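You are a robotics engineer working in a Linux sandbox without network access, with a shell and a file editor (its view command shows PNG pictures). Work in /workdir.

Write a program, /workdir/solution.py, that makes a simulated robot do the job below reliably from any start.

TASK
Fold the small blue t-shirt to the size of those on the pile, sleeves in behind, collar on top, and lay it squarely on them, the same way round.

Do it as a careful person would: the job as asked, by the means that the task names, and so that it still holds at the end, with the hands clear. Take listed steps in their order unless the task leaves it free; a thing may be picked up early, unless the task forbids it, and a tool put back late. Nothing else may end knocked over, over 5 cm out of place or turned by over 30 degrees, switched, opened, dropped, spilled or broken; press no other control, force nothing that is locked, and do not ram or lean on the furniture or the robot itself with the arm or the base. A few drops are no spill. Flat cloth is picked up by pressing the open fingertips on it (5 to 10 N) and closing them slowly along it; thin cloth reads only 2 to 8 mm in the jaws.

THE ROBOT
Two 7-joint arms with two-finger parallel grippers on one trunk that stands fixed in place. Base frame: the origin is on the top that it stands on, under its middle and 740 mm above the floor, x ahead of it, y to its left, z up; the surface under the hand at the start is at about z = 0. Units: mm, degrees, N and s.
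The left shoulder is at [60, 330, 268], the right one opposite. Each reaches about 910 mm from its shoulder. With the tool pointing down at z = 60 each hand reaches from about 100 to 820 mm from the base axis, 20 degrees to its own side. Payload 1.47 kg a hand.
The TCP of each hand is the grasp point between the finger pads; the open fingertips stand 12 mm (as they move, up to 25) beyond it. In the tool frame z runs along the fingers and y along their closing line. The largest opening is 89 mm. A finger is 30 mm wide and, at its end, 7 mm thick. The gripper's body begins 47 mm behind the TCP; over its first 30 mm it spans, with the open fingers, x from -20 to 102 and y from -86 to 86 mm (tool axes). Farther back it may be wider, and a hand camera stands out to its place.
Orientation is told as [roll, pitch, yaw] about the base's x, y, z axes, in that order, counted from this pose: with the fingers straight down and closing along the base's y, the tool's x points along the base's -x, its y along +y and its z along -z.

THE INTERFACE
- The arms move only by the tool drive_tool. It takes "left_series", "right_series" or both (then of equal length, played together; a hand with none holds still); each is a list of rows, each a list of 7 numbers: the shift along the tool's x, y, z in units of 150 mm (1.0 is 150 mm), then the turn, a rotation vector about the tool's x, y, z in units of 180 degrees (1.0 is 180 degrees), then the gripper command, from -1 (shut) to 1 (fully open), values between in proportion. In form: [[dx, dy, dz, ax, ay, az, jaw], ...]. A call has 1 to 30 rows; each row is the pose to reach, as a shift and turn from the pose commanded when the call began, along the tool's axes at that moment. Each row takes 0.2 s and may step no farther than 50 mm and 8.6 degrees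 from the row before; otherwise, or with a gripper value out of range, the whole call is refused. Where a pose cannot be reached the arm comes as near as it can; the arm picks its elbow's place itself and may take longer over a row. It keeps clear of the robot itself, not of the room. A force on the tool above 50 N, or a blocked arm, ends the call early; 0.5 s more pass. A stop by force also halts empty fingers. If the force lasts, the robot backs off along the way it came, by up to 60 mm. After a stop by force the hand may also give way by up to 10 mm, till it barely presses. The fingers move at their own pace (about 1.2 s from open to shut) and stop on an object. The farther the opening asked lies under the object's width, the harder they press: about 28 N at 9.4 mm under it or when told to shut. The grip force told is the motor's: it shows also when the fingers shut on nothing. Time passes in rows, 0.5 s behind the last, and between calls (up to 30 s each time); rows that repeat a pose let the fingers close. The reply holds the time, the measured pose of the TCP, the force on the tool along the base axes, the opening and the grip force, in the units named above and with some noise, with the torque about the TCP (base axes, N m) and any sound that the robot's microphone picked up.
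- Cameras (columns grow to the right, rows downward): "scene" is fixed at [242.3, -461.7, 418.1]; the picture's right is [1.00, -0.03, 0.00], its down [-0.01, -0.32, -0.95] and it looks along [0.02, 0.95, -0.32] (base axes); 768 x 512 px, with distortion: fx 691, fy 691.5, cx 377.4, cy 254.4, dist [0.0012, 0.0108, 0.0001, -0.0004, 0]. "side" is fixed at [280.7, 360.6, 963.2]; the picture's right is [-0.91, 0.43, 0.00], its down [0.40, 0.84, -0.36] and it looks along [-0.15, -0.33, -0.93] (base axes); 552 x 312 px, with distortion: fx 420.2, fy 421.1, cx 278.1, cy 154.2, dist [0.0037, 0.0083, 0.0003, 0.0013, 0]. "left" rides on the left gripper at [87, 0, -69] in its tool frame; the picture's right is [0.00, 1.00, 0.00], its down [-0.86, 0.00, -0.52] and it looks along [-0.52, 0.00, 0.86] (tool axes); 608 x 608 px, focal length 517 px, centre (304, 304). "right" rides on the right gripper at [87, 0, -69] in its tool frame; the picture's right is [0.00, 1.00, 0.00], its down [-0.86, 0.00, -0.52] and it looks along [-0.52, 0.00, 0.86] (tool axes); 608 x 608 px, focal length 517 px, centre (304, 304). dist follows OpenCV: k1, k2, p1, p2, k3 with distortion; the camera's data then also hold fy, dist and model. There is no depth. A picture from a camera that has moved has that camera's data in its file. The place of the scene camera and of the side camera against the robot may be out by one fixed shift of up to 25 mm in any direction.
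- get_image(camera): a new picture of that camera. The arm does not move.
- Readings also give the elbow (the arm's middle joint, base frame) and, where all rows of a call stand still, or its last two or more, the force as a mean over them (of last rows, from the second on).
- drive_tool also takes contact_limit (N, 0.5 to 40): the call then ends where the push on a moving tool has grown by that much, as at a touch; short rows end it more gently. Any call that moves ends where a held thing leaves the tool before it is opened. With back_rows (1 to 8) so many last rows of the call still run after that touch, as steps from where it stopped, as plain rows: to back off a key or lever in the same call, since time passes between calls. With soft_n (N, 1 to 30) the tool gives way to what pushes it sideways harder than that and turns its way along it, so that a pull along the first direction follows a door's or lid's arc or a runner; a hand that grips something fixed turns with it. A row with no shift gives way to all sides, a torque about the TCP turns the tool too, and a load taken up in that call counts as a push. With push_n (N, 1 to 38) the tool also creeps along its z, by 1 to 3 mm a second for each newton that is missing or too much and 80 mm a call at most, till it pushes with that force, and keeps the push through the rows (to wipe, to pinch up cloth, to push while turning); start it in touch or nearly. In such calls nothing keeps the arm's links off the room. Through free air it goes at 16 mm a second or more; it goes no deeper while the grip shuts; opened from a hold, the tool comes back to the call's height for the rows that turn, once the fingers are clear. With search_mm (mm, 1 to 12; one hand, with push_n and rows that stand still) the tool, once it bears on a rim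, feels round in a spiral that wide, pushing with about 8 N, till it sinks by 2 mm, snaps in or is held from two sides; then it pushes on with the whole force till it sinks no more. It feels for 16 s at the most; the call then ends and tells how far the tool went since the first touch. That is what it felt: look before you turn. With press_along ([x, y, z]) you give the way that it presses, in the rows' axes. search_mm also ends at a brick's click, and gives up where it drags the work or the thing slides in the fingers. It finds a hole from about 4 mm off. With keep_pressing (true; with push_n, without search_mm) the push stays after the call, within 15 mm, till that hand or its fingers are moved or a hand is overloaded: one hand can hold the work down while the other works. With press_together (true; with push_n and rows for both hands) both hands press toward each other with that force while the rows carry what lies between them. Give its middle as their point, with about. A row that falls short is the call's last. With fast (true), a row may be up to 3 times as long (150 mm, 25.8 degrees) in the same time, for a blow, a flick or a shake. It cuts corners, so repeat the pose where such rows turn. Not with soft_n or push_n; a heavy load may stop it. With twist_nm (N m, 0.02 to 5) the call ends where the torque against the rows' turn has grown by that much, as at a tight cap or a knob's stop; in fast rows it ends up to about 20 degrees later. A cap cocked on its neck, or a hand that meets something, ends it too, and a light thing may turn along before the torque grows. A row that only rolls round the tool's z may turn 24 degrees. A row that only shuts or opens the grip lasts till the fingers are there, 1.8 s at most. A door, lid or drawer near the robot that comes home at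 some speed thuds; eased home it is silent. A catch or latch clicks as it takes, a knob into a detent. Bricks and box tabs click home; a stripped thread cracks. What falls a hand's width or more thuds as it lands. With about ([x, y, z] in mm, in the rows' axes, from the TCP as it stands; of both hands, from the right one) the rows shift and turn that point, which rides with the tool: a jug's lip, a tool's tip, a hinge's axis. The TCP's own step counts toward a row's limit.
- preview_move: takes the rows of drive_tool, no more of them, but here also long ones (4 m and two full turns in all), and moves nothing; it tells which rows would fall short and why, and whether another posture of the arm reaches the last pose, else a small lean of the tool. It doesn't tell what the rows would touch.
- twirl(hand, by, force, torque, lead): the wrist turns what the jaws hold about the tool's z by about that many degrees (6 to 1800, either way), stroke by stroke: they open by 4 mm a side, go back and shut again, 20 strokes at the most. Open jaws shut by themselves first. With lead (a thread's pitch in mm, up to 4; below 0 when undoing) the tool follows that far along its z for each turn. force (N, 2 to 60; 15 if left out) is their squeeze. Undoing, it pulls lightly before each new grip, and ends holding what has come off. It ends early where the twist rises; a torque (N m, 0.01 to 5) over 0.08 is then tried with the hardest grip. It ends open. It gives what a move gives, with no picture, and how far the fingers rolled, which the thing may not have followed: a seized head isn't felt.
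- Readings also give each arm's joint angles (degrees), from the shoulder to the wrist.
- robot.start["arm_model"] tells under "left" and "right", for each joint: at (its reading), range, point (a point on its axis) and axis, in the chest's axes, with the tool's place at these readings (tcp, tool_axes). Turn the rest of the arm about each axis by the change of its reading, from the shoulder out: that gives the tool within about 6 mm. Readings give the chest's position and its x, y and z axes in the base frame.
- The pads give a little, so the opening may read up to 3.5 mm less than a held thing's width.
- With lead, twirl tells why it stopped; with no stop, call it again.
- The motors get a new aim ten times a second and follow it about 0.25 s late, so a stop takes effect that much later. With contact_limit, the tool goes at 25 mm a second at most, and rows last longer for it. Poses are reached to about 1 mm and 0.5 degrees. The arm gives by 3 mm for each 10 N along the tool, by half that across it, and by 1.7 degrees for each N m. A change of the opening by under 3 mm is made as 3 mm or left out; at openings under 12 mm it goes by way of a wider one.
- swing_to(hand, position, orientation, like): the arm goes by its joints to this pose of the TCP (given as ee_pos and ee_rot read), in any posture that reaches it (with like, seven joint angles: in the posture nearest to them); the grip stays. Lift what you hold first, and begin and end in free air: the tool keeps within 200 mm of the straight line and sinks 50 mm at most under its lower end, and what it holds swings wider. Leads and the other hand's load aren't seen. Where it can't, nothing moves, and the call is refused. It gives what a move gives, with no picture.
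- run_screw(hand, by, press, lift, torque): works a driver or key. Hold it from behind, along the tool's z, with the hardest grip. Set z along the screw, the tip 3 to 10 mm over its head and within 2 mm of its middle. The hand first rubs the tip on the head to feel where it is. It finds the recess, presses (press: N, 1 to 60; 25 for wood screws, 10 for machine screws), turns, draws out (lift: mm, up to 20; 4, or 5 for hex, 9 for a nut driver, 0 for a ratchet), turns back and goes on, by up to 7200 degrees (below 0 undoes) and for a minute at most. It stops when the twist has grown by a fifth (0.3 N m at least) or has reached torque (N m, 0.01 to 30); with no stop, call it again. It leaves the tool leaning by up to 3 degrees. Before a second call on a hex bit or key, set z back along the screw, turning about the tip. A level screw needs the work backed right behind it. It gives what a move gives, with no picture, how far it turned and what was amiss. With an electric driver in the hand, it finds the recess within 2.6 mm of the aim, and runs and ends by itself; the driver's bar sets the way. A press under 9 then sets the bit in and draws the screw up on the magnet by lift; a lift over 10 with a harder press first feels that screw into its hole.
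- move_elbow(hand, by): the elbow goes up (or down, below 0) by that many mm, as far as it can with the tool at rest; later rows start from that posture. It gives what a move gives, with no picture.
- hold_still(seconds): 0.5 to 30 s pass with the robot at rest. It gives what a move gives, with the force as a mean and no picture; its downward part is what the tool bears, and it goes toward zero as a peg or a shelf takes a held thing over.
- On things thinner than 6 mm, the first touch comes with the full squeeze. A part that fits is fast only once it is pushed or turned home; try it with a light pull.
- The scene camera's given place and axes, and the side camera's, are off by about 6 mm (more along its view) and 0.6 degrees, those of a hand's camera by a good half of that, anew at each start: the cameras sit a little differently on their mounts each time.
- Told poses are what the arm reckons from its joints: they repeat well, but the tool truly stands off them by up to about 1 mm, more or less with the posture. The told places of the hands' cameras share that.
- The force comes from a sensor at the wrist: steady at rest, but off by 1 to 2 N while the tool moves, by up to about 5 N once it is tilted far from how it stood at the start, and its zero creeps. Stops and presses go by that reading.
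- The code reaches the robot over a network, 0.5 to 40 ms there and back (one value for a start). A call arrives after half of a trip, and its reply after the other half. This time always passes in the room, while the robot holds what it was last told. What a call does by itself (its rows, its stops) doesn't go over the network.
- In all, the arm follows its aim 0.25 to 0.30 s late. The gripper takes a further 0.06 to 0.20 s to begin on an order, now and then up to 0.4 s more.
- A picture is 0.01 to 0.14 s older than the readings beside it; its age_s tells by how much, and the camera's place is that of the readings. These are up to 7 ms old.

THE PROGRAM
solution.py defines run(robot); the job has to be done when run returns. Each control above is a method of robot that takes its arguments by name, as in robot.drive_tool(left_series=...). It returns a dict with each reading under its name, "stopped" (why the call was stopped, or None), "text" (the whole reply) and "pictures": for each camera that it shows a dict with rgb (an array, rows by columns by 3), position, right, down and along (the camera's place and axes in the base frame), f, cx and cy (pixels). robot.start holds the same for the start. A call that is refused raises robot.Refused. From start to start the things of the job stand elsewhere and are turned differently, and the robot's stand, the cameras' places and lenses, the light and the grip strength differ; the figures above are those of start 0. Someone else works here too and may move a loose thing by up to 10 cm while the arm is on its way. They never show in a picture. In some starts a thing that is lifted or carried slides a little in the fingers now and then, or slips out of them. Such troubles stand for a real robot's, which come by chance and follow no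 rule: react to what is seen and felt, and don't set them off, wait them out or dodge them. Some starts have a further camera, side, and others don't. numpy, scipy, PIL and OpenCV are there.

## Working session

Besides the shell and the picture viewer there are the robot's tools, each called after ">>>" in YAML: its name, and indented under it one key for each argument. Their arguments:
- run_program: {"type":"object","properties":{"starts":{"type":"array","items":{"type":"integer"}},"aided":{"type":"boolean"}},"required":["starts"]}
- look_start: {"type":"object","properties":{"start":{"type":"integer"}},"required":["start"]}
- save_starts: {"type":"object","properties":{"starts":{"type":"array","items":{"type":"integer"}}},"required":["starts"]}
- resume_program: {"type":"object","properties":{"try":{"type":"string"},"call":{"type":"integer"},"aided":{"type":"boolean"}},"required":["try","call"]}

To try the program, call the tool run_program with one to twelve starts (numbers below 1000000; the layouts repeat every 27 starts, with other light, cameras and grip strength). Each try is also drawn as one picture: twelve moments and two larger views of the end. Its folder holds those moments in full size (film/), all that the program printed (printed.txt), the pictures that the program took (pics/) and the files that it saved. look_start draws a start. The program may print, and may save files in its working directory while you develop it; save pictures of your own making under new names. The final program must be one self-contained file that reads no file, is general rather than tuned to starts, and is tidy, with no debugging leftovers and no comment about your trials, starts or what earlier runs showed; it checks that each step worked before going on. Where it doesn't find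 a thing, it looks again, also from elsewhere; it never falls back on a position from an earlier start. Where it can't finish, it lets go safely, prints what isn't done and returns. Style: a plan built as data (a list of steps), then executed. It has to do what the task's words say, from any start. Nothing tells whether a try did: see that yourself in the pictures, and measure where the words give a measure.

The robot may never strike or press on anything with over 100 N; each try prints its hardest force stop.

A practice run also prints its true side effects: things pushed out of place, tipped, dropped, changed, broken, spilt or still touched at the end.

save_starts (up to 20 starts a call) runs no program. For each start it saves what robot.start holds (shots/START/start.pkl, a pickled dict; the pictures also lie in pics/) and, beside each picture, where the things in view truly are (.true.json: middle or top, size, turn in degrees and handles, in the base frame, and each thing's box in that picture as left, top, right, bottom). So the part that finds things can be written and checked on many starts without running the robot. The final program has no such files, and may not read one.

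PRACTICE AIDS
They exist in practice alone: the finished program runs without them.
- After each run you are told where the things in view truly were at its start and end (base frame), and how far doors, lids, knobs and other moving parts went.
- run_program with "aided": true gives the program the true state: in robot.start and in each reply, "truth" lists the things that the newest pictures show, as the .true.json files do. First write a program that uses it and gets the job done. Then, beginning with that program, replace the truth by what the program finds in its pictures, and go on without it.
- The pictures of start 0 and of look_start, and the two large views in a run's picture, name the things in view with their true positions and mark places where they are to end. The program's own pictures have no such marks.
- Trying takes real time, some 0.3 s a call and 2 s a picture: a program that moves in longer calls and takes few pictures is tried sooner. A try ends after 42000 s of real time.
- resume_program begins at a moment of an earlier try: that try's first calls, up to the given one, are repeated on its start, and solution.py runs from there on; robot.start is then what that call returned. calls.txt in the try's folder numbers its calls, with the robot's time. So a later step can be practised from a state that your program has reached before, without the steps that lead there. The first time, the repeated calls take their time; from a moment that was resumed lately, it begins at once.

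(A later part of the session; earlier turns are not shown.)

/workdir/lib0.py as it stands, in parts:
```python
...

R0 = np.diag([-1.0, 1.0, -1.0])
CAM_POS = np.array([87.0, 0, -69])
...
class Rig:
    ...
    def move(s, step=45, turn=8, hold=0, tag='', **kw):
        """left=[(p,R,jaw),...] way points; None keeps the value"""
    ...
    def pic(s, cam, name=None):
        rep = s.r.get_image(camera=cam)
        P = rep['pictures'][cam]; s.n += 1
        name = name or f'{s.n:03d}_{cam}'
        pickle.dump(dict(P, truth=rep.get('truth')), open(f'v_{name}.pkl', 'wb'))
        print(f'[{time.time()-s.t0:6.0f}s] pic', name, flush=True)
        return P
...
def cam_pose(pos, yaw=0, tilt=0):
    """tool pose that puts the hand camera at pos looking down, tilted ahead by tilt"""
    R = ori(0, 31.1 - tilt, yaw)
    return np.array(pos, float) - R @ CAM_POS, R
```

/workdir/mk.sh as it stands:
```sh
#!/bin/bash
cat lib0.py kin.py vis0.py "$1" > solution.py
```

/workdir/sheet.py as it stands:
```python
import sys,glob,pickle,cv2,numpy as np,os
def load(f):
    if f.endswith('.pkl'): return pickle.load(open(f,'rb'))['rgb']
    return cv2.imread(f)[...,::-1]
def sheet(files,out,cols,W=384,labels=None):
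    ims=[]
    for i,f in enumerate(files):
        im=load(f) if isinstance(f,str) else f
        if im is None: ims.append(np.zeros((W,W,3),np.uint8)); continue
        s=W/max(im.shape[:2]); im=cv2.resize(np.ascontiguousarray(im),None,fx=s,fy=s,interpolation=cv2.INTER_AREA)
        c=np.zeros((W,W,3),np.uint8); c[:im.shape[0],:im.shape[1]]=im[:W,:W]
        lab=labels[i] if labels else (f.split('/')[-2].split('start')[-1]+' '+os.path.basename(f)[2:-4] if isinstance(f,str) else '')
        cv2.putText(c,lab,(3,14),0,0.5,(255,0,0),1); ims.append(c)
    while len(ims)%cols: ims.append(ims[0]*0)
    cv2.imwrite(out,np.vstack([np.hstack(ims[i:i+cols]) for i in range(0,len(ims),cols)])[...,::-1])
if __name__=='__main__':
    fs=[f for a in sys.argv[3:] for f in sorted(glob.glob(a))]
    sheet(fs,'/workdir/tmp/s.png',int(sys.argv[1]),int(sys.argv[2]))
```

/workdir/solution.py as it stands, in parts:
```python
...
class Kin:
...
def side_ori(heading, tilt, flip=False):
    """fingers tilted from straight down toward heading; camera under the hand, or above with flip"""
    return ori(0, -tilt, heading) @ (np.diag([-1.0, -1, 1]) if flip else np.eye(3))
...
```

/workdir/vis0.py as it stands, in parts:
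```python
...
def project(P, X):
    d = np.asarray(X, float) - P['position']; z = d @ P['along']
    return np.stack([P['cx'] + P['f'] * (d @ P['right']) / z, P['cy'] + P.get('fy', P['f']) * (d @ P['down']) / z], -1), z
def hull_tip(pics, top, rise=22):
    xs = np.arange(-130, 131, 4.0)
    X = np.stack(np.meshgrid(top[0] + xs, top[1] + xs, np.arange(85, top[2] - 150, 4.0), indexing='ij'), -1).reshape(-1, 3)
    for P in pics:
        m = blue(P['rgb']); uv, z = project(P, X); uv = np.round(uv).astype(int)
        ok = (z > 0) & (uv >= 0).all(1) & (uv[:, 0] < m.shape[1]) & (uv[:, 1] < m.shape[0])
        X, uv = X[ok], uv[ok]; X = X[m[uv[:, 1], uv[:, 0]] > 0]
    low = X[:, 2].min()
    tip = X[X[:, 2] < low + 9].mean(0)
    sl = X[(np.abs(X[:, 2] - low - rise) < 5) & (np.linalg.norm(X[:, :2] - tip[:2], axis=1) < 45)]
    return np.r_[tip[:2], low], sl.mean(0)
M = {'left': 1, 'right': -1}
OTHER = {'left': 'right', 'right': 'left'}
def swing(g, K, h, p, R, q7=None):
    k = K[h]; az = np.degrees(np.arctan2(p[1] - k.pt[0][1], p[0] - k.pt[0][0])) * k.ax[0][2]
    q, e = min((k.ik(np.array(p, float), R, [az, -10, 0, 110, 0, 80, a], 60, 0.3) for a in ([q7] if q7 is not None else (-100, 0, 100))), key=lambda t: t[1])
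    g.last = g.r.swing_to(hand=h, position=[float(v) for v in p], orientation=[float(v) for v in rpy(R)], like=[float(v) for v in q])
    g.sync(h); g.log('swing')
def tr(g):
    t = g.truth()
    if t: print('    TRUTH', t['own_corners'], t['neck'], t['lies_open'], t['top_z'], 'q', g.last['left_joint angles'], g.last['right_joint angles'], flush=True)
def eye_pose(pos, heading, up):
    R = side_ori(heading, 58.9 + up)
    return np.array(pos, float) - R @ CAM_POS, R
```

View /workdir/tmp/s.png

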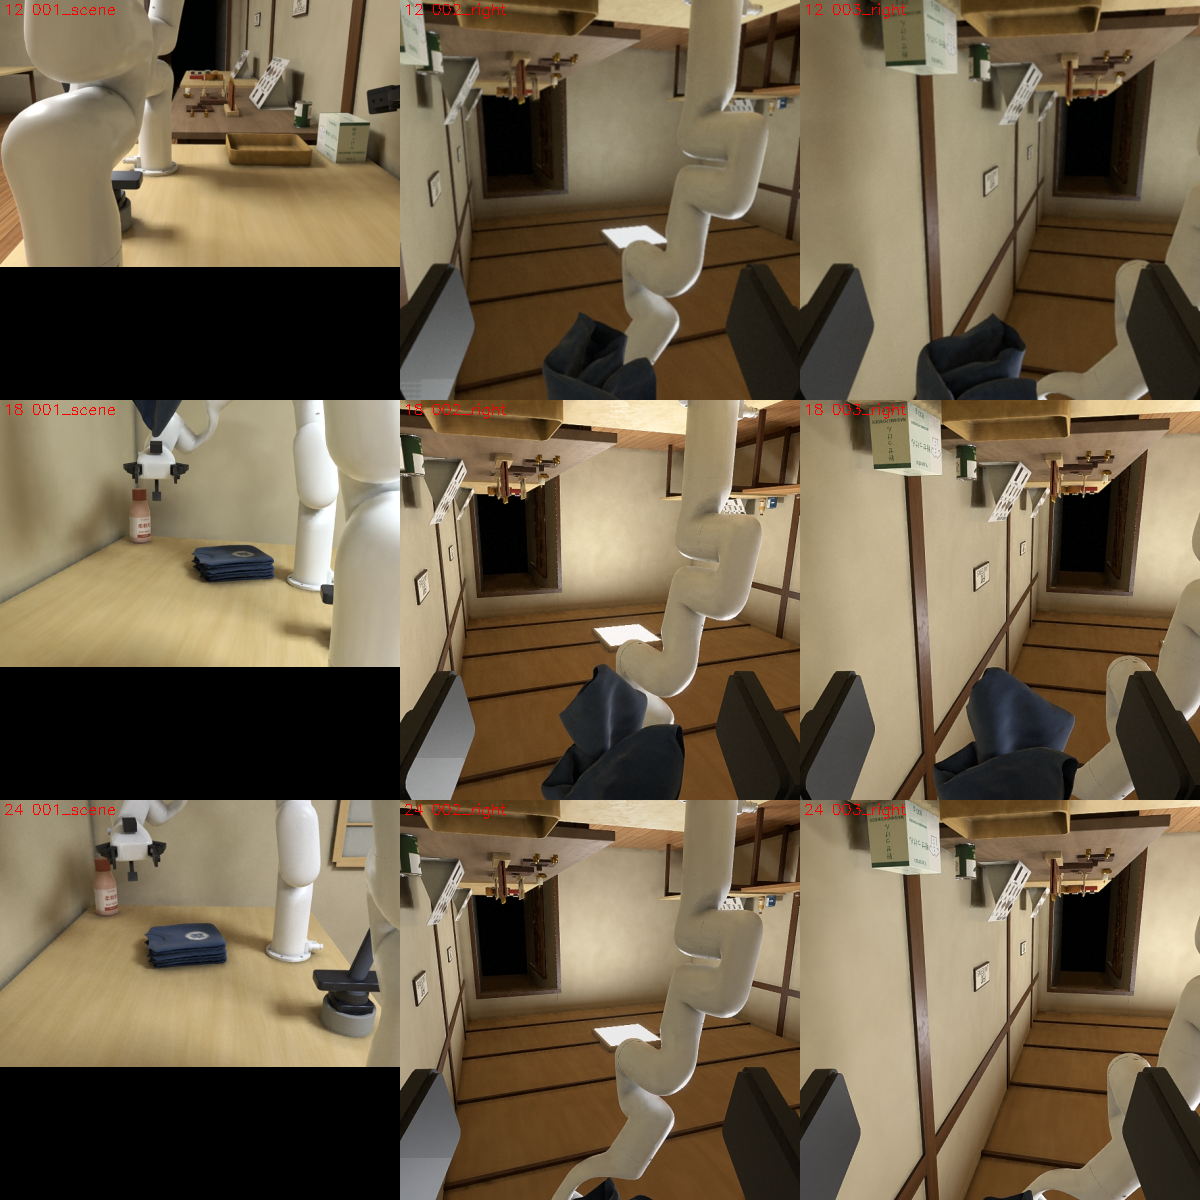

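```bash
cd /workdir; python3 - <<'EOF'
import pickle,numpy as np,cv2,glob
from sheet import *
ims=[]
for f in sorted(glob.glob('runs/005_*/v_00[23]*.pkl'))[:4]+glob.glob('runs/004*/v_00[147]*.pkl'):
    a=cv2.GaussianBlur(load(f),(0,0),1.5).astype(float)
    s=(a[...,2]-a[...,0])/(a[...,2]+a[...,0]+12)
    ims.append(cv2.applyColorMap(np.clip(128+s*400,0,255).astype(np.uint8),cv2.COLORMAP_JET)[...,::-1])
    if '005_' in f: print(f,[a[y,x].round().tolist() for x,y in((280,540),(300,580),(330,590),(190,210),(560,520),(30,500),(60,330))])
sheet(ims,'tmp/s.png',4,380)
EOF
```

```text
runs/005_start12/v_002_right.pkl [[17.0, 16.0, 13.0], [19.0, 20.0, 21.0], [33.0, 35.0, 39.0], [1.0, 1.0, 1.0], [31.0, 28.0, 20.0], [30.0, 28.0, 22.0], [150.0, 137.0, 110.0]]
runs/005_start12/v_003_right.pkl [[13.0, 14.0, 14.0], [32.0, 33.0, 32.0], [26.0, 29.0, 32.0], [82.0, 56.0, 34.0], [34.0, 30.0, 21.0], [27.0, 23.0, 16.0], [144.0, 131.0, 98.0]]
runs/005_start18/v_002_right.pkl [[26.0, 27.0, 28.0], [34.0, 34.0, 35.0], [20.0, 22.0, 24.0], [4.0, 2.0, 1.0], [25.0, 20.0, 12.0], [29.0, 24.0, 15.0], [187.0, 168.0, 136.0]]
runs/005_start18/v_003_right.pkl [[25.0, 26.0, 27.0], [24.0, 26.0, 28.0], [22.0, 24.0, 25.0], [183.0, 166.0, 134.0], [29.0, 24.0, 15.0], [26.0, 21.0, 12.0], [183.0, 166.0, 131.0]]
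```

View /workdir/tmp/s.png

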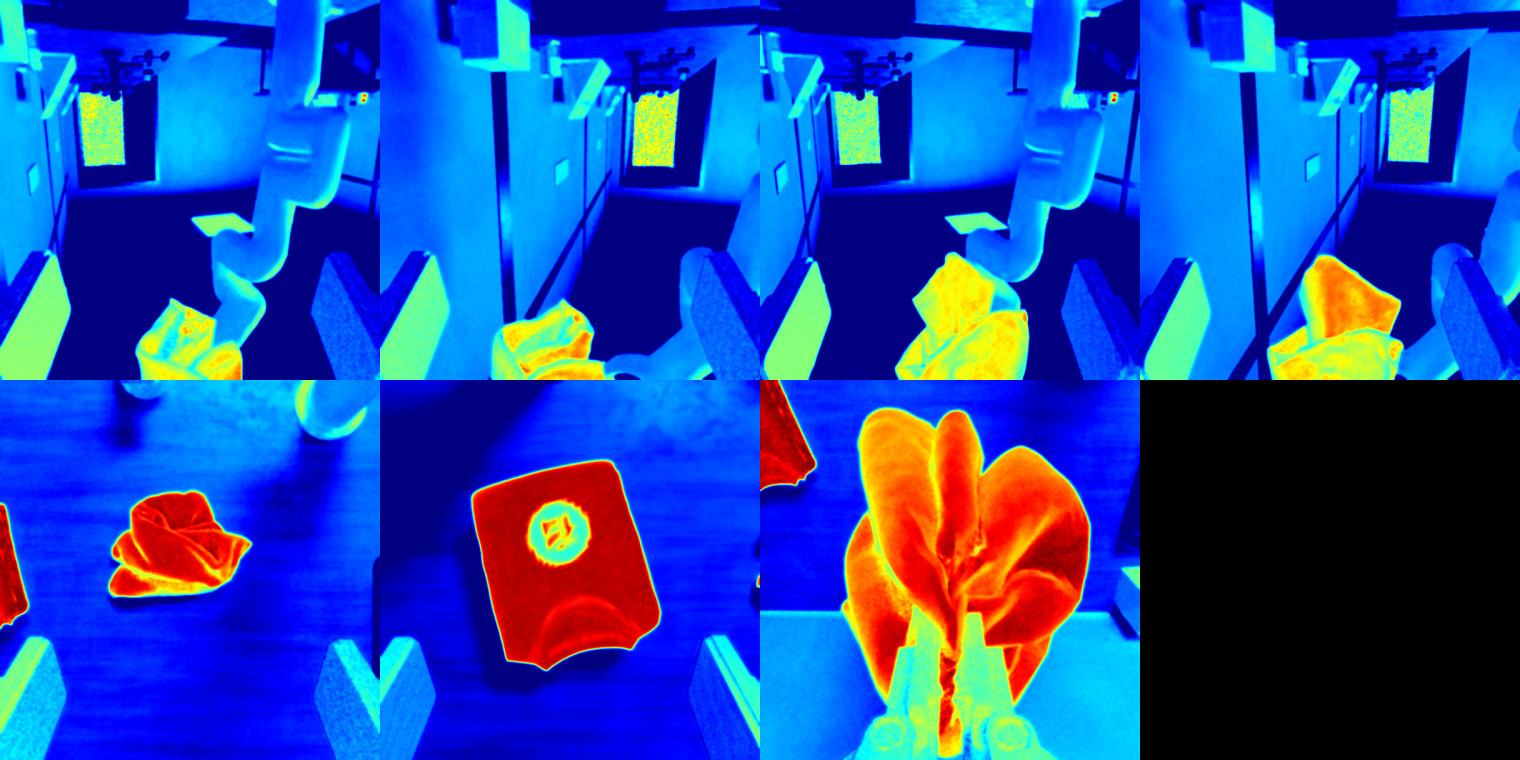

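```bash
cd /workdir; python3 - <<'EOF'
s=open('lib0.py').read()
s=s.replace("R0 = np.diag","LOG = None\ndef print(*a, **k):\n    global LOG\n    LOG = LOG or open('log.txt', 'w')\n    LOG.write(' '.join(map(str, a)) + '\\n'); LOG.flush()\nnp.set_printoptions(precision=1, suppress=True, linewidth=200)\nR0 = np.diag",1)
s=s.replace("pickle.dump(dict(P, truth=rep.get('truth')), open(f'v_{name}.pkl', 'wb'))","pickle.dump(dict(P, truth=rep.get('truth'), state={k: v for k, v in s.last.items() if k[:4] in ('left', 'righ')}), open(f'v_{name}.pkl', 'wb'))")
open('lib0.py','w').write(s)
s=open('vis0.py').read()
a=s.index('def hull_tip'); b=s.index("M = {")
s=s[:a]+'''def hanging(rgb):
    a = cv2.GaussianBlur(rgb.astype(np.float32), (0, 0), 1.5)
    r, b = a[..., 0], a[..., 2]
    s = (b - r) / (b + r + 12); v = a.max(2)
    m = ((s > -0.08) & (v > 8) & (v < 75)) | ((s > 0.05) & (v > 8) & (v < 170))
    m = m.astype(np.uint8)
    cv2.fillPoly(m, [np.array([[0, 385], [90, 385], [130, 500], [95, 608], [0, 608]]), np.array([[608, 385], [505, 385], [460, 490], [500, 608], [608, 608]])], 0)
    m = cv2.morphologyEx(m, cv2.MORPH_OPEN, np.ones((7, 7), np.uint8))
    m = cv2.morphologyEx(m, cv2.MORPH_CLOSE, np.ones((9, 9), np.uint8))
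    n, lab, st, _ = cv2.connectedComponentsWithStats(m)
    ok = [i for i in range(1, n) if (lab[-3, 120:490] == i).any()]
    if not ok: return m * 0
    return (lab == max(ok, key=lambda i: st[i, 4])).astype(np.uint8)
def hull_tip(pics, top, rise=22):
    xs = np.arange(-140, 141, 5.0)
    X = np.stack(np.meshgrid(top[0] + xs, top[1] + xs, np.arange(100, top[2] - 150, 5.0), indexing='ij'), -1).reshape(-1, 3)
    for P in pics:
        m = hanging(P['rgb']); uv, z = project(P, X); uv = np.round(uv).astype(int)
        ok = (z > 0) & (uv >= 0).all(1) & (uv[:, 0] < m.shape[1]) & (uv[:, 1] < m.shape[0])
        X, uv = X[ok], uv[ok]; X = X[m[uv[:, 1], uv[:, 0]] > 0]
    if len(pics) == 1:
        d = (X - top) @ np.r_[pics[0]['along'][:2], 0]; X = X[np.abs(d) < 10]
    if not len(X): return None, None
    low = X[:, 2].min()
    tip = X[X[:, 2] < low + 6].mean(0)
    sl = X[(X[:, 2] < low + rise + 3) & (np.linalg.norm(X[:, :2] - tip[:2], axis=1) < 40)]
    return np.r_[tip[:2], low], np.r_[sl.mean(0)[:2], low + rise]
SH = {'left': np.array([60, 330, 268.]), 'right': np.array([60, -330, 268.])}
def stretch_of(h, p, R):
    z = R[:, 2]; w = np.asarray(p) - 247 * z - SH[h]; a = w @ z
    return np.hypot(np.linalg.norm(w - a * z) - 76, a)
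def lean(h, p, R, lim=630):
    d = np.asarray(p, float) - SH[h]; ax = np.array([d[1], -d[0], 0]); ax /= np.linalg.norm(ax)
    for t in range(0, 61, 2):
        Q = Rot.from_rotvec(ax * np.radians(t)).as_matrix() @ R
        if stretch_of(h, p, Q) < lim: break
    return np.asarray(p, float), Q
'''+s[b:]
open('vis0.py','w').write(s)
EOF
cat > e3.py <<'EOF'

def view_pose(h, top, dx, z, dist=330):
    m = M[h]
    pos = np.array([top[0] + dx, top[1] + dist * m, z])
    hd = np.degrees(np.arctan2(top[1] - pos[1], top[0] - pos[0]))
    return eye_pose(pos, hd, 0)
def grab_low(g, h):
    o = OTHER[h]; m = M[h]; top = g.p[o]
    a = g.pic(h); tr(g)
    tip, at = hull_tip([a], top); print('TIP1', tip, at)
    g.move(**{h: view_pose(h, top, -90, tip[2] + 10, 260)}, step=48, tag='view2'); b = g.pic(h); tr(g)
    tip, at = hull_tip([a, b], top); print('TIP2', tip, at)
    R = side_ori(-90 * m, 65)
    g.move(**{h: (at - R[:, 2] * 75, R)}, step=48, tag='pre'); c = g.pic(h); tr(g)
    t3, a3 = hull_tip([a, b, c], top); print('TIP3', t3, a3)
    if t3 is not None and np.linalg.norm(t3 - tip) < 40: at = a3
    g.move(**{h: [(at + R[:, 2] * 2, R), (None, None, -1)]}, step=40, hold=5, tag='grab'); g.pic(h); tr(g)
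def run(robot):
    g = Rig(robot); T = robot.start['truth']
    K = {h: Kin(robot.start['arm_model'][h], np.array(robot.start['chest position'])) for h in M}
    c = np.array(T[0]['centre']); X = 400
    pile = np.array([t for t in T if t['name'].startswith('folded')][0]['centre'])
    bk = [t for t in T if t['name'].startswith('clothes')]
    bk = np.array(bk[0]['centre']) if bk else np.array([404, 500, 0])
    wall = bk[0] + 300; Y = (pile[1] + 125 + bk[1] - 100) / 2
    rng = np.random.default_rng(int(abs(c[0] * 1000 + c[1])))
    a = rng.uniform(0, 6.28); off = rng.uniform(40, 75) * np.array([np.cos(a), np.sin(a)])
    top = np.array([X, 90, 740.])
    swing(g, K, 'right', [400, -300, 380], side_ori(90, 40), 100)
    swing(g, K, 'left', [c[0], c[1] + 50, 250], side_ori(-90, 0), 100)
    g.move(left=([c[0] + off[0], c[1] + off[1], 100], None, 0.0), right=view_pose('right', top, 60, 420, 380), tag='above')
    g.move(left=([c[0] + off[0], c[1] + off[1], 27],), step=25, tag='down')
    g.move(left=(None, None, -1), tag='shut')
    g.move(left=[(g.p['left'] + [0, 0, 150],), (top, side_ori(-90, 58))], step=48, hold=1, tag='lift')
    grab_low(g, 'right')
    top = np.array([X, -90, 740.])
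    g.move(left=([X, 190, 600], side_ori(-90, 45)), right=([X, -60, 660], side_ori(90, 45)), step=48, tag='swap'); tr(g)
    g.move(left=[(None, None, 1)] * 4 + [([X, 260, 560],), view_pose('left', top, 60, 330, 380)], right=[(None,)] * 4 + [([X, -80, 700],), (top, side_ori(90, 58))], step=48, hold=2, tag='lift')
    g.pic('scene')
    grab_low(g, 'left')
    L = np.linalg.norm(g.p['left'] - g.p['right']); print('LEN', L)
    x0 = min(wall - 130, 620)
    g.move(**{h: lean(h, [x0, Y + M[h] * (L / 2 - 25), 450], side_ori(-90 * M[h], 10)) for h in M}, step=48, tag='spread'); tr(g)
    g.move(**{h: (g.p[h] + [0, M[h] * 50, 0],) for h in M}, step=5, contact_limit=2.5, tag='stretch'); tr(g)
    g.pic('scene')
    if 'side' in robot.start['pictures']: g.pic('side')
    ys = {h: g.p[h][1] - 4 * M[h] for h in M}
    g.move(**{h: [lean(h, [x, ys[h], z], side_ori(-90 * M[h], 5)) for x, z in ((x0, 360), ((x0 + 230) / 2, 150), (230, 35))] for h in M}, step=45, tag='lay'); tr(g)
    g.move(**{h: [(None, None, 0.0)] * 3 + [(g.p[h] + [0, M[h] * 30, 130],)] for h in M}, tag='release'); tr(g)
    g.move(left=cam_pose([400, Y, 640], -90), right=([300, -400, 300],), step=48, tag='look'); g.pic('left'); tr(g)
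    g.pic('scene')
EOF
./mk.sh e3.py; python3 - <<'EOF'
exec(open('/workdir/solution.py').read().replace("def print(","def _p("))
import glob
for s in (12,18):
    P=[pickle.load(open(f,'rb')) for f in sorted(glob.glob(f'runs/005_start{s}/v_00[23]*.pkl'))]
    t=time.time();print(hull_tip(P,np.array([380,50,760])),hull_tip(P[:1],np.array([380,50,760])),time.time()-t)
for Y in (30,120,190): print(stretch_of('left',*cam_pose([400,Y,640],-90)),cam_pose([400,Y,640],-90)[0])
EOF
```

```text
(array([405. , -76.7, 390. ]), array([403.7, -72.1, 412. ])) (array([399.4,  50.6, 450. ]), array([392.9,  52.4, 472. ])) 0.12658333778381348
(array([381.9, -28.8, 370. ]), array([380.3, -20.4, 392. ])) (array([378.8,  44.4, 385. ]), array([373.8,  46.2, 407. ])) 0.09622359275817871
715.7138465657227 [400.   -8.9 536. ]
663.3766112109884 [400.   81.1 536. ]
627.2561065608285 [400.  151.1 536. ]
```

```bash
cd /workdir; sed -i 's/cam_pose(\[400, Y, 640\], -90)/cam_pose([400, Y + 20, 680], 180)/' e3.py; ./mk.sh e3.py; python3 - <<'EOF'
exec(open('/workdir/solution.py').read().replace("def print(","def _p("))
for Y in (30,120,190): print(stretch_of('left',*cam_pose([400,Y,680],180)),cam_pose([400,Y,680],180)[0])
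print(stretch_of('left',[400,90,740],side_ori(-90,58)))
EOF
```

```text
563.6317108754757 [361.1  30.  576. ]
528.1063208420982 [361.1 120.  576. ]
508.4325568167423 [361.1 190.  576. ]
624.8181483994243
```

>>> run_program:
  starts: [24,12,18,21,22,3,14,26,19,8,17,6]
  aided: true

```text
start 24: the program ran to its end; ended at 61 s after 32 calls; force stops 0; side effects: none; picture: runs/006_start24/film.png
truly, at the start (base frame, mm): small blue t-shirt middle [325.0, 50.0, 26.0], its own corners (two of the hem, then the upper outer ends) [[342.0, 40.0, 1.0], [318.0, 103.0, 1.0], [303.0, 142.0, 5.0], [378.0, -34.0, 1.0]], the middle of its top edge [344.0, 163.0, 1.0], 24% lying open; folded blue t-shirt middle [363.0, -308.0, 52.0], turned -77.0 degrees; folded blue t-shirt middle [368.0, -299.0, 31.0], turned -76.0 degrees; folded blue t-shirt middle [364.0, -305.0, 10.0], turned -79.0 degrees; clothes basket middle [454.0, 510.0, 25.0], turned -90.0 degrees; washing powder box middle [699.0, 520.0, 65.0], turned -85.0 degrees
truly, at the end (base frame, mm): small blue t-shirt middle [262.0, 100.0, 16.0], its own corners (two of the hem, then the upper outer ends) [[409.0, 119.0, 2.0], [198.0, -90.0, 6.0], [225.0, -117.0, 1.0], [247.0, 336.0, 1.0]], the middle of its top edge [313.0, 114.0, 6.0], 35% lying open; folded blue t-shirt middle [363.0, -308.0, 52.0], turned -77.0 degrees; folded blue t-shirt middle [368.0, -299.0, 31.0], turned -76.0 degrees; folded blue t-shirt middle [364.0, -305.0, 10.0], turned -79.0 degrees

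start 12: the program ran to its end; ended at 60 s after 32 calls; force stops 0; side effects: none; picture: runs/006_start12/film.png
truly, at the start (base frame, mm): small blue t-shirt middle [313.0, -3.0, 26.0], its own corners (two of the hem, then the upper outer ends) [[331.0, -7.0, 1.0], [289.0, 45.0, 1.0], [262.0, 77.0, 5.0], [389.0, -65.0, 1.0]], the middle of its top edge [295.0, 111.0, 1.0], 24% lying open; folded blue t-shirt middle [290.0, -360.0, 52.0], turned -77.0 degrees; folded blue t-shirt middle [296.0, -350.0, 31.0], turned -76.0 degrees; folded blue t-shirt middle [292.0, -356.0, 10.0], turned -79.0 degrees; clothes basket middle [404.0, 460.0, 25.0], turned -90.0 degrees
truly, at the end (base frame, mm): small blue t-shirt middle [295.0, 36.0, 10.0], its own corners (two of the hem, then the upper outer ends) [[269.0, 245.0, 2.0], [376.0, 163.0, 6.0], [205.0, -145.0, 6.0], [231.0, -104.0, 15.0]], the middle of its top edge [437.0, -88.0, 2.0], 42% lying open; folded blue t-shirt middle [290.0, -360.0, 52.0], turned -77.0 degrees; folded blue t-shirt middle [296.0, -350.0, 31.0], turned -76.0 degrees; folded blue t-shirt middle [292.0, -356.0, 10.0], turned -79.0 degrees

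start 18: the program ran to its end; ended at 61 s after 32 calls; force stops 0; side effects: none; picture: runs/006_start18/film.png
truly, at the start (base frame, mm): small blue t-shirt middle [321.0, 2.0, 26.0], its own corners (two of the hem, then the upper outer ends) [[340.0, 3.0, 1.0], [286.0, 42.0, 1.0], [251.0, 66.0, 5.0], [411.0, -38.0, 1.0]], the middle of its top edge [274.0, 107.0, 1.0], 24% lying open; folded blue t-shirt middle [290.0, -366.0, 52.0], turned -65.0 degrees; folded blue t-shirt middle [292.0, -364.0, 31.0], turned -64.0 degrees; folded blue t-shirt middle [290.0, -371.0, 10.0], turned -66.0 degrees; clothes basket middle [454.0, 510.0, 25.0], turned -90.0 degrees
truly, at the end (base frame, mm): small blue t-shirt middle [264.0, 96.0, 10.0], its own corners (two of the hem, then the upper outer ends) [[223.0, -138.0, 16.0], [264.0, -114.0, 4.0], [371.0, 176.0, 9.0], [410.0, 138.0, 8.0]], the middle of its top edge [227.0, 305.0, 16.0], 41% lying open; folded blue t-shirt middle [290.0, -366.0, 52.0], turned -65.0 degrees; folded blue t-shirt middle [292.0, -364.0, 31.0], turned -64.0 degrees; folded blue t-shirt middle [290.0, -371.0, 10.0], turned -66.0 degrees

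start 21: the program ran to its end; ended at 57 s after 32 calls; force stops 0; side effects: none; picture: runs/006_start21/film.png
truly, at the start (base frame, mm): small blue t-shirt middle [300.0, -40.0, 26.0], its own corners (two of the hem, then the upper outer ends) [[318.0, -45.0, 1.0], [278.0, 9.0, 1.0], [253.0, 42.0, 5.0], [373.0, -106.0, 1.0]], the middle of its top edge [288.0, 74.0, 1.0], 24% lying open; folded blue t-shirt middle [349.0, -353.0, 52.0], turned -67.0 degrees; folded blue t-shirt middle [352.0, -350.0, 31.0], turned -66.0 degrees; folded blue t-shirt middle [350.0, -356.0, 10.0], turned -68.0 degrees; clothes basket middle [454.0, 410.0, 25.0], turned -90.0 degrees
truly, at the end (base frame, mm): small blue t-shirt middle [265.0, 44.0, 11.0], its own corners (two of the hem, then the upper outer ends) [[230.0, -186.0, 24.0], [251.0, -167.0, 6.0], [377.0, 135.0, 7.0], [419.0, 86.0, 9.0]], the middle of its top edge [221.0, 245.0, 27.0], 41% lying open; folded blue t-shirt middle [349.0, -353.0, 52.0], turned -67.0 degrees; folded blue t-shirt middle [352.0, -350.0, 31.0], turned -66.0 degrees; folded blue t-shirt middle [350.0, -356.0, 10.0], turned -68.0 degrees

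start 22: the program ran to its end; ended at 59 s after 32 calls; force stops 0; side effects: none; picture: runs/006_start22/film.png
truly, at the start (base frame, mm): small blue t-shirt middle [327.0, 69.0, 26.0], its own corners (two of the hem, then the upper outer ends) [[344.0, 62.0, 1.0], [309.0, 120.0, 1.0], [287.0, 155.0, 5.0], [394.0, -3.0, 1.0]], the middle of its top edge [324.0, 184.0, 1.0], 24% lying open; folded blue t-shirt middle [367.0, -391.0, 52.0], turned -75.0 degrees; folded blue t-shirt middle [372.0, -383.0, 31.0], turned -73.0 degrees; clothes basket middle [454.0, 510.0, 25.0], turned -90.0 degrees; folded blue t-shirt middle [368.0, -388.0, 10.0], turned -76.0 degrees
truly, at the end (base frame, mm): small blue t-shirt middle [279.0, 52.0, 10.0], its own corners (two of the hem, then the upper outer ends) [[338.0, 212.0, 3.0], [317.0, 218.0, 23.0], [215.0, -121.0, 1.0], [194.0, -107.0, 15.0]], the middle of its top edge [439.0, -51.0, 15.0], 40% lying open; folded blue t-shirt middle [367.0, -391.0, 52.0], turned -75.0 degrees; folded blue t-shirt middle [372.0, -383.0, 31.0], turned -73.0 degrees; folded blue t-shirt middle [368.0, -388.0, 10.0], turned -76.0 degrees

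start 3: the program ran to its end; ended at 58 s after 32 calls; force stops 0; side effects: none; picture: runs/006_start3/film.png
truly, at the start (base frame, mm): small blue t-shirt middle [343.0, 5.0, 26.0], its own corners (two of the hem, then the upper outer ends) [[358.0, -7.0, 1.0], [342.0, 58.0, 1.0], [331.0, 99.0, 5.0], [386.0, -84.0, 1.0]], the middle of its top edge [375.0, 115.0, 1.0], 24% lying open; folded blue t-shirt middle [378.0, -311.0, 52.0], turned -103.0 degrees; folded blue t-shirt middle [384.0, -314.0, 31.0], turned -102.0 degrees; folded blue t-shirt middle [377.0, -317.0, 10.0], turned -105.0 degrees; clothes basket middle [454.0, 510.0, 25.0], turned -90.0 degrees
truly, at the end (base frame, mm): small blue t-shirt middle [272.0, 117.0, 13.0], its own corners (two of the hem, then the upper outer ends) [[214.0, -98.0, 29.0], [227.0, -90.0, 4.0], [404.0, 173.0, 3.0], [410.0, 178.0, 20.0]], the middle of its top edge [206.0, 320.0, 11.0], 37% lying open; folded blue t-shirt middle [378.0, -311.0, 52.0], turned -103.0 degrees; folded blue t-shirt middle [384.0, -314.0, 31.0], turned -102.0 degrees; folded blue t-shirt middle [377.0, -317.0, 10.0], turned -105.0 degrees

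start 14: the program ran to its end; ended at 59 s after 32 calls; force stops 0; side effects: none; picture: runs/006_start14/film.png
truly, at the start (base frame, mm): small blue t-shirt middle [309.0, 172.0, 26.0], its own corners (two of the hem, then the upper outer ends) [[325.0, 160.0, 1.0], [306.0, 225.0, 1.0], [293.0, 265.0, 5.0], [355.0, 84.0, 1.0]], the middle of its top edge [337.0, 283.0, 1.0], 23% lying open; folded blue t-shirt middle [290.0, -307.0, 52.0], turned -65.0 degrees; folded blue t-shirt middle [292.0, -305.0, 31.0], turned -64.0 degrees; folded blue t-shirt middle [290.0, -312.0, 10.0], turned -66.0 degrees; clothes basket middle [454.0, 610.0, 25.0], turned -90.0 degrees
truly, at the end (base frame, mm): small blue t-shirt middle [288.0, 172.0, 19.0], its own corners (two of the hem, then the upper outer ends) [[428.0, 165.0, 2.0], [218.0, 2.0, 13.0], [224.0, 0.0, 1.0], [238.0, 393.0, 1.0]], the middle of its top edge [363.0, 201.0, 15.0], 31% lying open; folded blue t-shirt middle [290.0, -307.0, 52.0], turned -65.0 degrees; folded blue t-shirt middle [292.0, -305.0, 31.0], turned -64.0 degrees; folded blue t-shirt middle [290.0, -312.0, 10.0], turned -66.0 degrees

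start 26: the program ran to its end; ended at 59 s after 32 calls; force stops 0; side effects: none; picture: runs/006_start26/film.png
truly, at the start (base frame, mm): small blue t-shirt middle [345.0, 76.0, 26.0], its own corners (two of the hem, then the upper outer ends) [[359.0, 63.0, 1.0], [348.0, 130.0, 1.0], [341.0, 171.0, 5.0], [379.0, -16.0, 1.0]], the middle of its top edge [387.0, 183.0, 1.0], 24% lying open; folded blue t-shirt middle [312.0, -250.0, 52.0], turned -82.0 degrees; clothes basket middle [454.0, 610.0, 25.0], turned -90.0 degrees; folded blue t-shirt middle [318.0, -239.0, 31.0], turned -81.0 degrees; folded blue t-shirt middle [314.0, -247.0, 10.0], turned -84.0 degrees; washing powder box middle [699.0, 620.0, 65.0], turned -85.0 degrees
truly, at the end (base frame, mm): small blue t-shirt middle [269.0, 195.0, 13.0], its own corners (two of the hem, then the upper outer ends) [[212.0, -27.0, 29.0], [224.0, -17.0, 9.0], [391.0, 262.0, 1.0], [414.0, 251.0, 13.0]], the middle of its top edge [214.0, 393.0, 19.0], 37% lying open; folded blue t-shirt middle [312.0, -250.0, 52.0], turned -82.0 degrees; folded blue t-shirt middle [318.0, -239.0, 31.0], turned -81.0 degrees; folded blue t-shirt middle [314.0, -247.0, 10.0], turned -84.0 degrees

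start 19: the program ran to its end; ended at 62 s after 32 calls; force stops 0; side effects: none; picture: runs/006_start19/film.png
truly, at the start (base frame, mm): small blue t-shirt middle [357.0, 3.0, 26.0], its own corners (two of the hem, then the upper outer ends) [[374.0, -6.0, 1.0], [347.0, 55.0, 1.0], [329.0, 94.0, 5.0], [415.0, -77.0, 1.0]], the middle of its top edge [370.0, 117.0, 1.0], 24% lying open; folded blue t-shirt middle [278.0, -275.0, 52.0], turned -89.0 degrees; folded blue t-shirt middle [286.0, -269.0, 31.0], turned -88.0 degrees; folded blue t-shirt middle [279.0, -277.0, 10.0], turned -90.0 degrees; clothes basket middle [404.0, 460.0, 25.0], turned -90.0 degrees
truly, at the end (base frame, mm): small blue t-shirt middle [289.0, 67.0, 12.0], its own corners (two of the hem, then the upper outer ends) [[367.0, 118.0, 2.0], [282.0, 276.0, 5.0], [401.0, 127.0, 1.0], [226.0, -90.0, 10.0]], the middle of its top edge [360.0, -41.0, 24.0], 44% lying open; folded blue t-shirt middle [278.0, -275.0, 52.0], turned -89.0 degrees; folded blue t-shirt middle [286.0, -269.0, 31.0], turned -88.0 degrees; folded blue t-shirt middle [279.0, -277.0, 10.0], turned -90.0 degrees

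start 8: the program ran to its end; ended at 60 s after 32 calls; force stops 0; side effects: none; picture: runs/006_start8/film.png
truly, at the start (base frame, mm): small blue t-shirt middle [296.0, 68.0, 26.0], its own corners (two of the hem, then the upper outer ends) [[313.0, 60.0, 1.0], [284.0, 120.0, 1.0], [266.0, 158.0, 5.0], [355.0, -11.0, 1.0]], the middle of its top edge [306.0, 183.0, 1.0], 23% lying open; folded blue t-shirt middle [448.0, -291.0, 52.0], turned -113.0 degrees; folded blue t-shirt middle [454.0, -287.0, 31.0], turned -112.0 degrees; folded blue t-shirt middle [446.0, -289.0, 10.0], turned -115.0 degrees; clothes basket middle [454.0, 510.0, 25.0], turned -90.0 degrees
truly, at the end (base frame, mm): small blue t-shirt middle [307.0, 141.0, 8.0], its own corners (two of the hem, then the upper outer ends) [[407.0, 127.0, 2.0], [235.0, -109.0, 5.0], [496.0, 22.0, 5.0], [241.0, 384.0, 11.0]], the middle of its top edge [398.0, 263.0, 2.0], 60% lying open; folded blue t-shirt middle [448.0, -291.0, 52.0], turned -113.0 degrees; folded blue t-shirt middle [454.0, -287.0, 31.0], turned -112.0 degrees; folded blue t-shirt middle [446.0, -289.0, 10.0], turned -115.0 degrees

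start 17: the program ran to its end; ended at 65 s after 32 calls; force stops 0; side effects: none; picture: runs/006_start17/film.png
truly, at the start (base frame, mm): small blue t-shirt middle [383.0, -79.0, 26.0], its own corners (two of the hem, then the upper outer ends) [[398.0, -91.0, 1.0], [381.0, -26.0, 1.0], [369.0, 14.0, 5.0], [427.0, -168.0, 1.0]], the middle of its top edge [413.0, 31.0, 1.0], 24% lying open; folded blue t-shirt middle [412.0, -370.0, 52.0], turned -85.0 degrees; folded blue t-shirt middle [419.0, -361.0, 31.0], turned -84.0 degrees; folded blue t-shirt middle [414.0, -369.0, 10.0], turned -87.0 degrees; clothes basket middle [454.0, 410.0, 25.0], turned -90.0 degrees
truly, at the end (base frame, mm): small blue t-shirt middle [275.0, -7.0, 18.0], its own corners (two of the hem, then the upper outer ends) [[327.0, 160.0, 2.0], [342.0, 204.0, 12.0], [284.0, -114.0, 7.0], [265.0, -142.0, 1.0]], the middle of its top edge [312.0, -153.0, 2.0], 33% lying open; folded blue t-shirt middle [412.0, -370.0, 52.0], turned -85.0 degrees; folded blue t-shirt middle [419.0, -361.0, 31.0], turned -84.0 degrees; folded blue t-shirt middle [414.0, -369.0, 10.0], turned -87.0 degrees

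start 6: the program ran to its end; ended at 64 s after 32 calls; force stops 0; side effects: none; picture: runs/006_start6/film.png
truly, at the start (base frame, mm): small blue t-shirt middle [298.0, 57.0, 26.0], its own corners (two of the hem, then the upper outer ends) [[316.0, 53.0, 1.0], [273.0, 105.0, 1.0], [246.0, 137.0, 5.0], [375.0, -4.0, 1.0]], the middle of its top edge [278.0, 171.0, 1.0], 24% lying open; clothes basket middle [404.0, 610.0, 25.0], turned -90.0 degrees; washing powder box middle [649.0, 620.0, 65.0], turned -85.0 degrees; folded blue t-shirt middle [335.0, -256.0, 52.0], turned -78.0 degrees; folded blue t-shirt middle [341.0, -245.0, 31.0], turned -76.0 degrees; folded blue t-shirt middle [337.0, -252.0, 10.0], turned -79.0 degrees
truly, at the end (base frame, mm): small blue t-shirt middle [272.0, 167.0, 14.0], its own corners (two of the hem, then the upper outer ends) [[396.0, 159.0, 2.0], [205.0, -38.0, 2.0], [238.0, -15.0, 4.0], [232.0, 432.0, 5.0]], the middle of its top edge [350.0, 210.0, 8.0], 37% lying open; folded blue t-shirt middle [335.0, -256.0, 52.0], turned -78.0 degrees; folded blue t-shirt middle [341.0, -245.0, 31.0], turned -76.0 degrees; folded blue t-shirt middle [337.0, -252.0, 10.0], turned -79.0 degrees; softener bottle middle [637.0, -550.0, 105.0], turned -100.0 degrees
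```

```bash
cd /workdir; cut -c1-260 runs/006_start24/log.txt
```

```text
[    10s t=4.9] swing stop=None l:[451.8, 204.2, 264.2] [0.0, 0.0, 0.0] F[0.1, -0.1, 0.0] o88.8 g0.0 r:[400.5, -299.7, 380.2] [0.0, -40.1, 90.1] F[0.0, 0.1, 0.0] o88.8 g0.1
[    23s t=11.0] swing stop=None l:[325.0, 100.3, 250.0] [0.1, 0.0, -90.0] F[0.0, 0.2, 0.5] o88.8 g0.0 r:[400.4, -299.6, 380.1] [-0.1, -40.1, 90.2] F[0.0, -0.1, 0.1] o88.8 g0.0
[    27s t=12.5] above stop=None l:[364.4, -14.1, 99.6] [0.0, 0.0, -90.0] F[-0.1, -0.2, -0.2] o44.0 g0.0 r:[443.5, -187.2, 458.5] [0.6, -58.6, 98.4] F[-0.3, -0.1, 0.2] o88.8 g0.0
[    48s t=13.7] down stop=None l:[363.8, -15.5, 31.2] [-0.1, -0.1, -90.0] F[-1.4, 1.0, 9.9] o45.2 g1.9 r:[443.2, -187.6, 458.4] [0.5, -58.7, 98.4] F[-0.3, 0.1, 0.2] o88.8 g0.0
[   149s t=15.7] shut stop=None l:[365.3, -17.2, 33.0] [0.3, -0.1, -90.0] F[-0.9, -0.9, 12.1] o8.0 g26.0 r:[443.3, -187.5, 458.4] [0.5, -58.7, 98.4] F[-0.3, 0.1, 0.4] o88.8 g0.0
[   313s t=19.6] lift stop=None l:[399.3, 90.9, 736.4] [0.2, -58.0, -90.0] F[0.0, 0.0, -0.7] o7.6 g25.5 r:[443.3, -187.6, 458.4] [0.5, -58.7, 98.4] F[-0.2, 0.1, 0.3] o88.8 g0.0
[   317s] pic 001_right
    TRUTH [[363.0, 8.0, 546.0], [341.0, 53.0, 406.0], [369.0, 76.0, 365.0], [406.0, 47.0, 734.0]] [431.0, 109.0, 530.0] 0.12 769.0 q [19.2, -0.4, -17.4, 52.9, 62.6, 107.4, 123.6] [-10.8, -10.2, -0.1, 106.6, 55.6, 103.4, 74.2]
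TIP1 [370.9  88.2 365. ] [372.7  87.  387. ]
[   367s t=21.2] view2 stop=None l:[399.2, 90.5, 736.0] [0.1, -58.0, -90.0] F[0.1, -0.1, -0.7] o7.6 g25.2 r:[343.5, -72.0, 412.9] [0.5, -58.9, 70.3] F[-0.4, 0.0, -0.1] o88.8 g0.0
[   369s] pic 002_right
    TRUTH [[367.0, 10.0, 545.0], [343.0, 49.0, 405.0], [372.0, 75.0, 364.0], [406.0, 47.0, 734.0]] [430.0, 111.0, 529.0] 0.12 768.0 q [19.3, -0.5, -17.3, 53.1, 62.4, 107.3, 123.6] [-9.3, -54.6, 19.1, 146.7, 73.7, 70.9, 97.9]
TIP2 [375.8  74.7 370. ] [377.5  73.9 392. ]
[   410s t=22.5] pre stop=None l:[399.2, 90.6, 736.1] [0.2, -58.0, -90.0] F[0.1, 0.1, -0.7] o7.6 g25.6 r:[377.1, 6.5, 422.8] [0.0, -64.8, 89.9] F[-0.5, 0.2, 0.2] o88.8 g0.1
[   411s] pic 003_right
    TRUTH [[367.0, 10.0, 545.0], [343.0, 48.0, 405.0], [371.0, 74.0, 364.0], [406.0, 47.0, 734.0]] [430.0, 111.0, 529.0] 0.12 768.0 q [19.3, -0.5, -17.3, 53.1, 62.4, 107.3, 123.6] [-5.6, -29.2, 23.0, 131.6, 78.8, 73.3, 81.9]
TIP3 [375.8  74.7 370. ] [377.5  73.9 392. ]
[   587s t=27.2] grab stop=None l:[399.1, 90.4, 735.9] [0.1, -58.0, -90.0] F[0.1, 0.1, -0.8] o7.6 g25.2 r:[377.2, 75.6, 390.3] [0.1, -64.8, 89.8] F[-0.5, 0.2, 0.1] o3.6 g27.5
[   589s] pic 004_right
    TRUTH [[366.0, 8.0, 545.0], [377.0, 69.0, 402.0], [377.0, 71.0, 364.0], [406.0, 46.0, 734.0]] [429.0, 112.0, 529.0] 0.11 768.0 q [19.3, -0.6, -17.3, 53.2, 62.3, 107.2, 123.6] [-2.7, -22.2, 33.1, 129.7, 84.6, 60.5, 79.9]
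[   704s t=29.1] swap stop=None l:[398.7, 190.6, 596.3] [0.0, -45.0, -89.9] F[-0.2, -0.9, 0.3] o7.6 g25.0 r:[400.4, -60.3, 659.1] [0.1, -44.9, 89.7] F[-0.2, 1.2, -1.0] o3.6 g27.7
    TRUTH [[459.0, 59.0, 587.0], [399.0, -63.0, 672.0], [400.0, -73.0, 636.0], [407.0, 148.0, 585.0]] [401.0, 52.0, 503.0] 0.18 698.0 q [15.1, -15.8, -17.3, 84.0, 42.6, 107.0, 103.1] [-11.2, -5.0, 21.8, 63.6, 47.6, 104.0, 120.3]
[   867s t=33.3] lift stop=None l:[443.2, 188.0, 364.8] [0.2, -58.7, -99.0] F[-0.2, 0.1, 0.1] o88.4 g0.1 r:[400.0, -90.1, 740.0] [0.2, -57.8, 89.7] F[-0.4, 0.5, -0.4] o3.6 g28.0
[   869s] pic 005_scene
[   871s] pic 006_left
    TRUTH [[329.0, -120.0, 499.0], [399.0, -95.0, 752.0], [400.0, -97.0, 715.0], [410.0, -55.0, 348.0]] [361.0, -108.0, 572.0] 0.11 779.0 q [17.1, -10.9, -24.3, 120.1, 51.3, 90.9, 65.6] [-16.2, 1.3, 18.8, 50.0, 62.2, 107.9, 125.1]
TIP1 [392.  -87.5 345. ] [386.7 -87.8 367. ]
[   928s t=34.9] view2 stop=None l:[344.3, 73.0, 393.7] [-0.5, -58.8, -70.7] F[-0.6, -0.1, 0.1] o88.4 g0.1 r:[400.0, -90.1, 740.0] [0.2, -57.8, 89.7] F[-0.6, 0.5, -0.3] o3.6 g27.8
[   930s] pic 007_left
    TRUTH [[326.0, -118.0, 500.0], [399.0, -95.0, 752.0], [400.0, -97.0, 715.0], [399.0, -45.0, 348.0]] [360.0, -107.0, 572.0] 0.11 779.0 q [15.6, -50.3, 6.6, 150.6, 63.7, 52.6, 101.6] [-16.2, 1.4, 18.8, 50.0, 62.1, 107.9, 125.1]
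TIP2 [393.2 -65.9 345. ] [392.1 -65.7 367. ]
[   972s t=36.1] pre stop=None l:[392.0, 2.0, 398.9] [-0.7, -65.2, -89.7] F[-0.5, 0.1, 0.0] o88.4 g0.1 r:[400.0, -90.1, 740.0] [0.2, -57.8, 89.7] F[-0.6, 0.5, -0.5] o3.6 g27.6
[   973s] pic 008_left
    TRUTH [[328.0, -119.0, 500.0], [399.0, -95.0, 752.0], [400.0, -97.0, 715.0], [403.0, -47.0, 348.0]] [361.0, -107.0, 572.0] 0.11 779.0 q [23.6, -23.3, -0.7, 133.1, 71.5, 61.9, 80.1] [-16.2, 1.4, 18.8, 50.0, 62.1, 107.9, 125.1]
TIP3 [392.8 -66.1 345. ] [392.  -65.8 367. ]
[  1271s t=43.6] grab stop=None l:[391.0, -67.5, 366.3] [0.2, -65.1, -90.4] F[0.0, 0.1, 0.1] o4.0 g10.8 r:[400.0, -90.1, 740.0] [0.2, -57.8, 89.7] F[-0.6, 0.6, -0.6] o3.6 g27.7
[  1273s] pic 009_left
    TRUTH [[342.0, -128.0, 502.0], [399.0, -95.0, 752.0], [400.0, -97.0, 715.0], [392.0, -72.0, 353.0]] [364.0, -114.0, 573.0] 0.1 779.0 q [27.8, -15.5, 6.3, 131.0, 79.5, 51.3, 76.2] [-16.2, 1.4, 18.8, 50.0, 62.1, 107.9, 125.1]
LEN 374.602046834018
[  1414s t=46.8] spread stop=None l:[620.5, 274.9, 450.4] [4.0, -10.6, -90.9] F[-0.2, 0.0, -0.2] o4.0 g11.4 r:[620.0, -49.5, 449.3] [-11.0, -15.0, 92.2] F[-0.1, 0.1, -0.2] o3.6 g27.5
    TRUTH [[611.0, 140.0, 230.0], [617.0, -46.0, 461.0], [623.0, -72.0, 436.0], [622.0, 283.0, 439.0]] [611.0, 122.0, 323.0] 0.2 491.0 q [6.3, 22.4, -9.2, 51.9, 14.6, 101.9, 90.9] [10.4, 25.1, 20.6, 53.5, -0.2, 86.2, 117.1]
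[  1509s t=49.4] stretch stop=None l:[621.1, 324.6, 450.0] [4.0, -10.7, -90.9] F[-0.1, -0.5, -0.1] o4.0 g11.0 r:[620.1, -99.2, 449.4] [-11.0, -15.0, 92.3] F[-0.1, 0.8, -0.2] o3.2 g27.6
    TRUTH [[585.0, 133.0, 264.0], [617.0, -95.0, 462.0], [623.0, -122.0, 436.0], [623.0, 333.0, 438.0]] [617.0, 119.0, 367.0] 0.22 491.0 q [1.6, 23.3, -10.3, 50.5, 15.7, 103.6, 85.7] [4.4, 19.7, 19.6, 61.1, 3.6, 84.7, 111.3]
[  1512s] pic 010_scene
[  1513s] pic 011_side
[  1701s t=54.8] lay stop=None l:[250.6, 321.5, 46.5] [-0.2, -5.1, -90.3] F[-0.2, 0.1, 0.3] o4.0 g10.7 r:[229.9, -95.7, 35.3] [0.0, -5.0, 89.9] F[0.4, 0.2, 0.2] o3.6 g27.8
    TRUTH [[409.0, 119.0, 2.0], [229.0, -89.0, 47.0], [230.0, -120.0, 26.0], [252.0, 331.0, 36.0]] [313.0, 114.0, 6.0] 0.3 86.0 q [29.7, -50.5, -55.8, 181.0, -50.4, 47.6, 116.5] [22.8, -12.2, 36.4, 167.7, 29.4, 20.2, 121.4]
[  1757s t=57.5] release stop=None l:[250.3, 351.4, 176.7] [-0.1, -5.1, -90.3] F[0.0, -0.2, 0.1] o44.0 g0.1 r:[229.9, -125.8, 164.6] [-0.2, -5.1, 89.9] F[-0.2, -0.1, 0.0] o44.8 g0.1
    TRUTH [[409.0, 119.0, 2.0], [198.0, -90.0, 6.0], [225.0, -117.0, 1.0], [247.0, 336.0, 1.0]] [313.0, 114.0, 6.0] 0.35 61.0 q [30.2, -73.8, -36.5, 166.9, -30.2, 82.6, 111.5] [23.6, -45.9, 24.3, 163.2, 24.7, 58.7, 118.9]
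[  1764s t=60.5] look stop=None l:[360.4, 133.0, 577.4] [-0.1, 31.3, -179.9] F[0.0, 0.3, -0.1] o44.0 g0.1 r:[298.7, -400.7, 299.6] [0.0, -5.2, 89.9] F[0.3, 0.2, 0.0] o44.8 g0.0
[  1766s] pic 012_left
    TRUTH [[409.0, 119.0, 2.0], [198.0, -90.0, 6.0], [225.0, -117.0, 1.0], [247.0, 336.0, 1.0]] [313.0, 114.0, 6.0] 0.35 61.0 q [73.7, -29.1, -12.7, 93.2, -33.8, 97.3, 52.0] [2.2, -47.2, -15.9, 141.8, -6.4, 85.1, 82.1]
[  1768s] pic 013_scene
```

```bash
cd /workdir; cat > tv.py <<'EOF'
import sys,glob,pickle,numpy as np,cv2
from sheet import *
def project(P, X):
    d = np.asarray(X, float) - P['position']; z = d @ P['along']
    return np.stack([P['cx'] + P['f'] * (d @ P['right']) / z, P['cy'] + P.get('fy', P['f']) * (d @ P['down']) / z], -1)
def ann(f,gamma=0.7,flip=False):
    P=pickle.load(open(f,'rb')); im=(255*(P['rgb']/255.)**gamma).astype(np.uint8)
    fl=P['down'][2]>0.5
    if fl: im=np.ascontiguousarray(im[::-1,::-1])
    for t in P.get('truth') or []:
        if t['name'].startswith('small'):
            for p,l in zip(t['own_corners']+[t['neck']],['h','H','s','S','N']):
                u=project(P,p).astype(int)
                if fl: u=np.array(im.shape[1::-1])-1-u
                cv2.circle(im,tuple(map(int,u)),3,(255,255,0),-1); cv2.putText(im,l,(int(u[0])+4,int(u[1])),0,0.6,(255,80,80),2)
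    return im
if __name__=='__main__':
    fs=[f for a in sys.argv[3:] for f in sorted(glob.glob(a))]
    sheet([ann(f) for f in fs],'/workdir/tmp/s.png',int(sys.argv[1]),int(sys.argv[2]),[f.split('/')[-2].split('start')[-1]+' '+f.split('/')[-1][2:-4] for f in fs])
EOF
python3 tv.py 4 480 'runs/006_*/v_012_left.pkl'; cp tmp/s.png tmp/s1.png; python3 tv.py 4 420 'runs/006_*/v_006_left.pkl'; cp tmp/s.png tmp/s2.png
```

```text
(no output)
```

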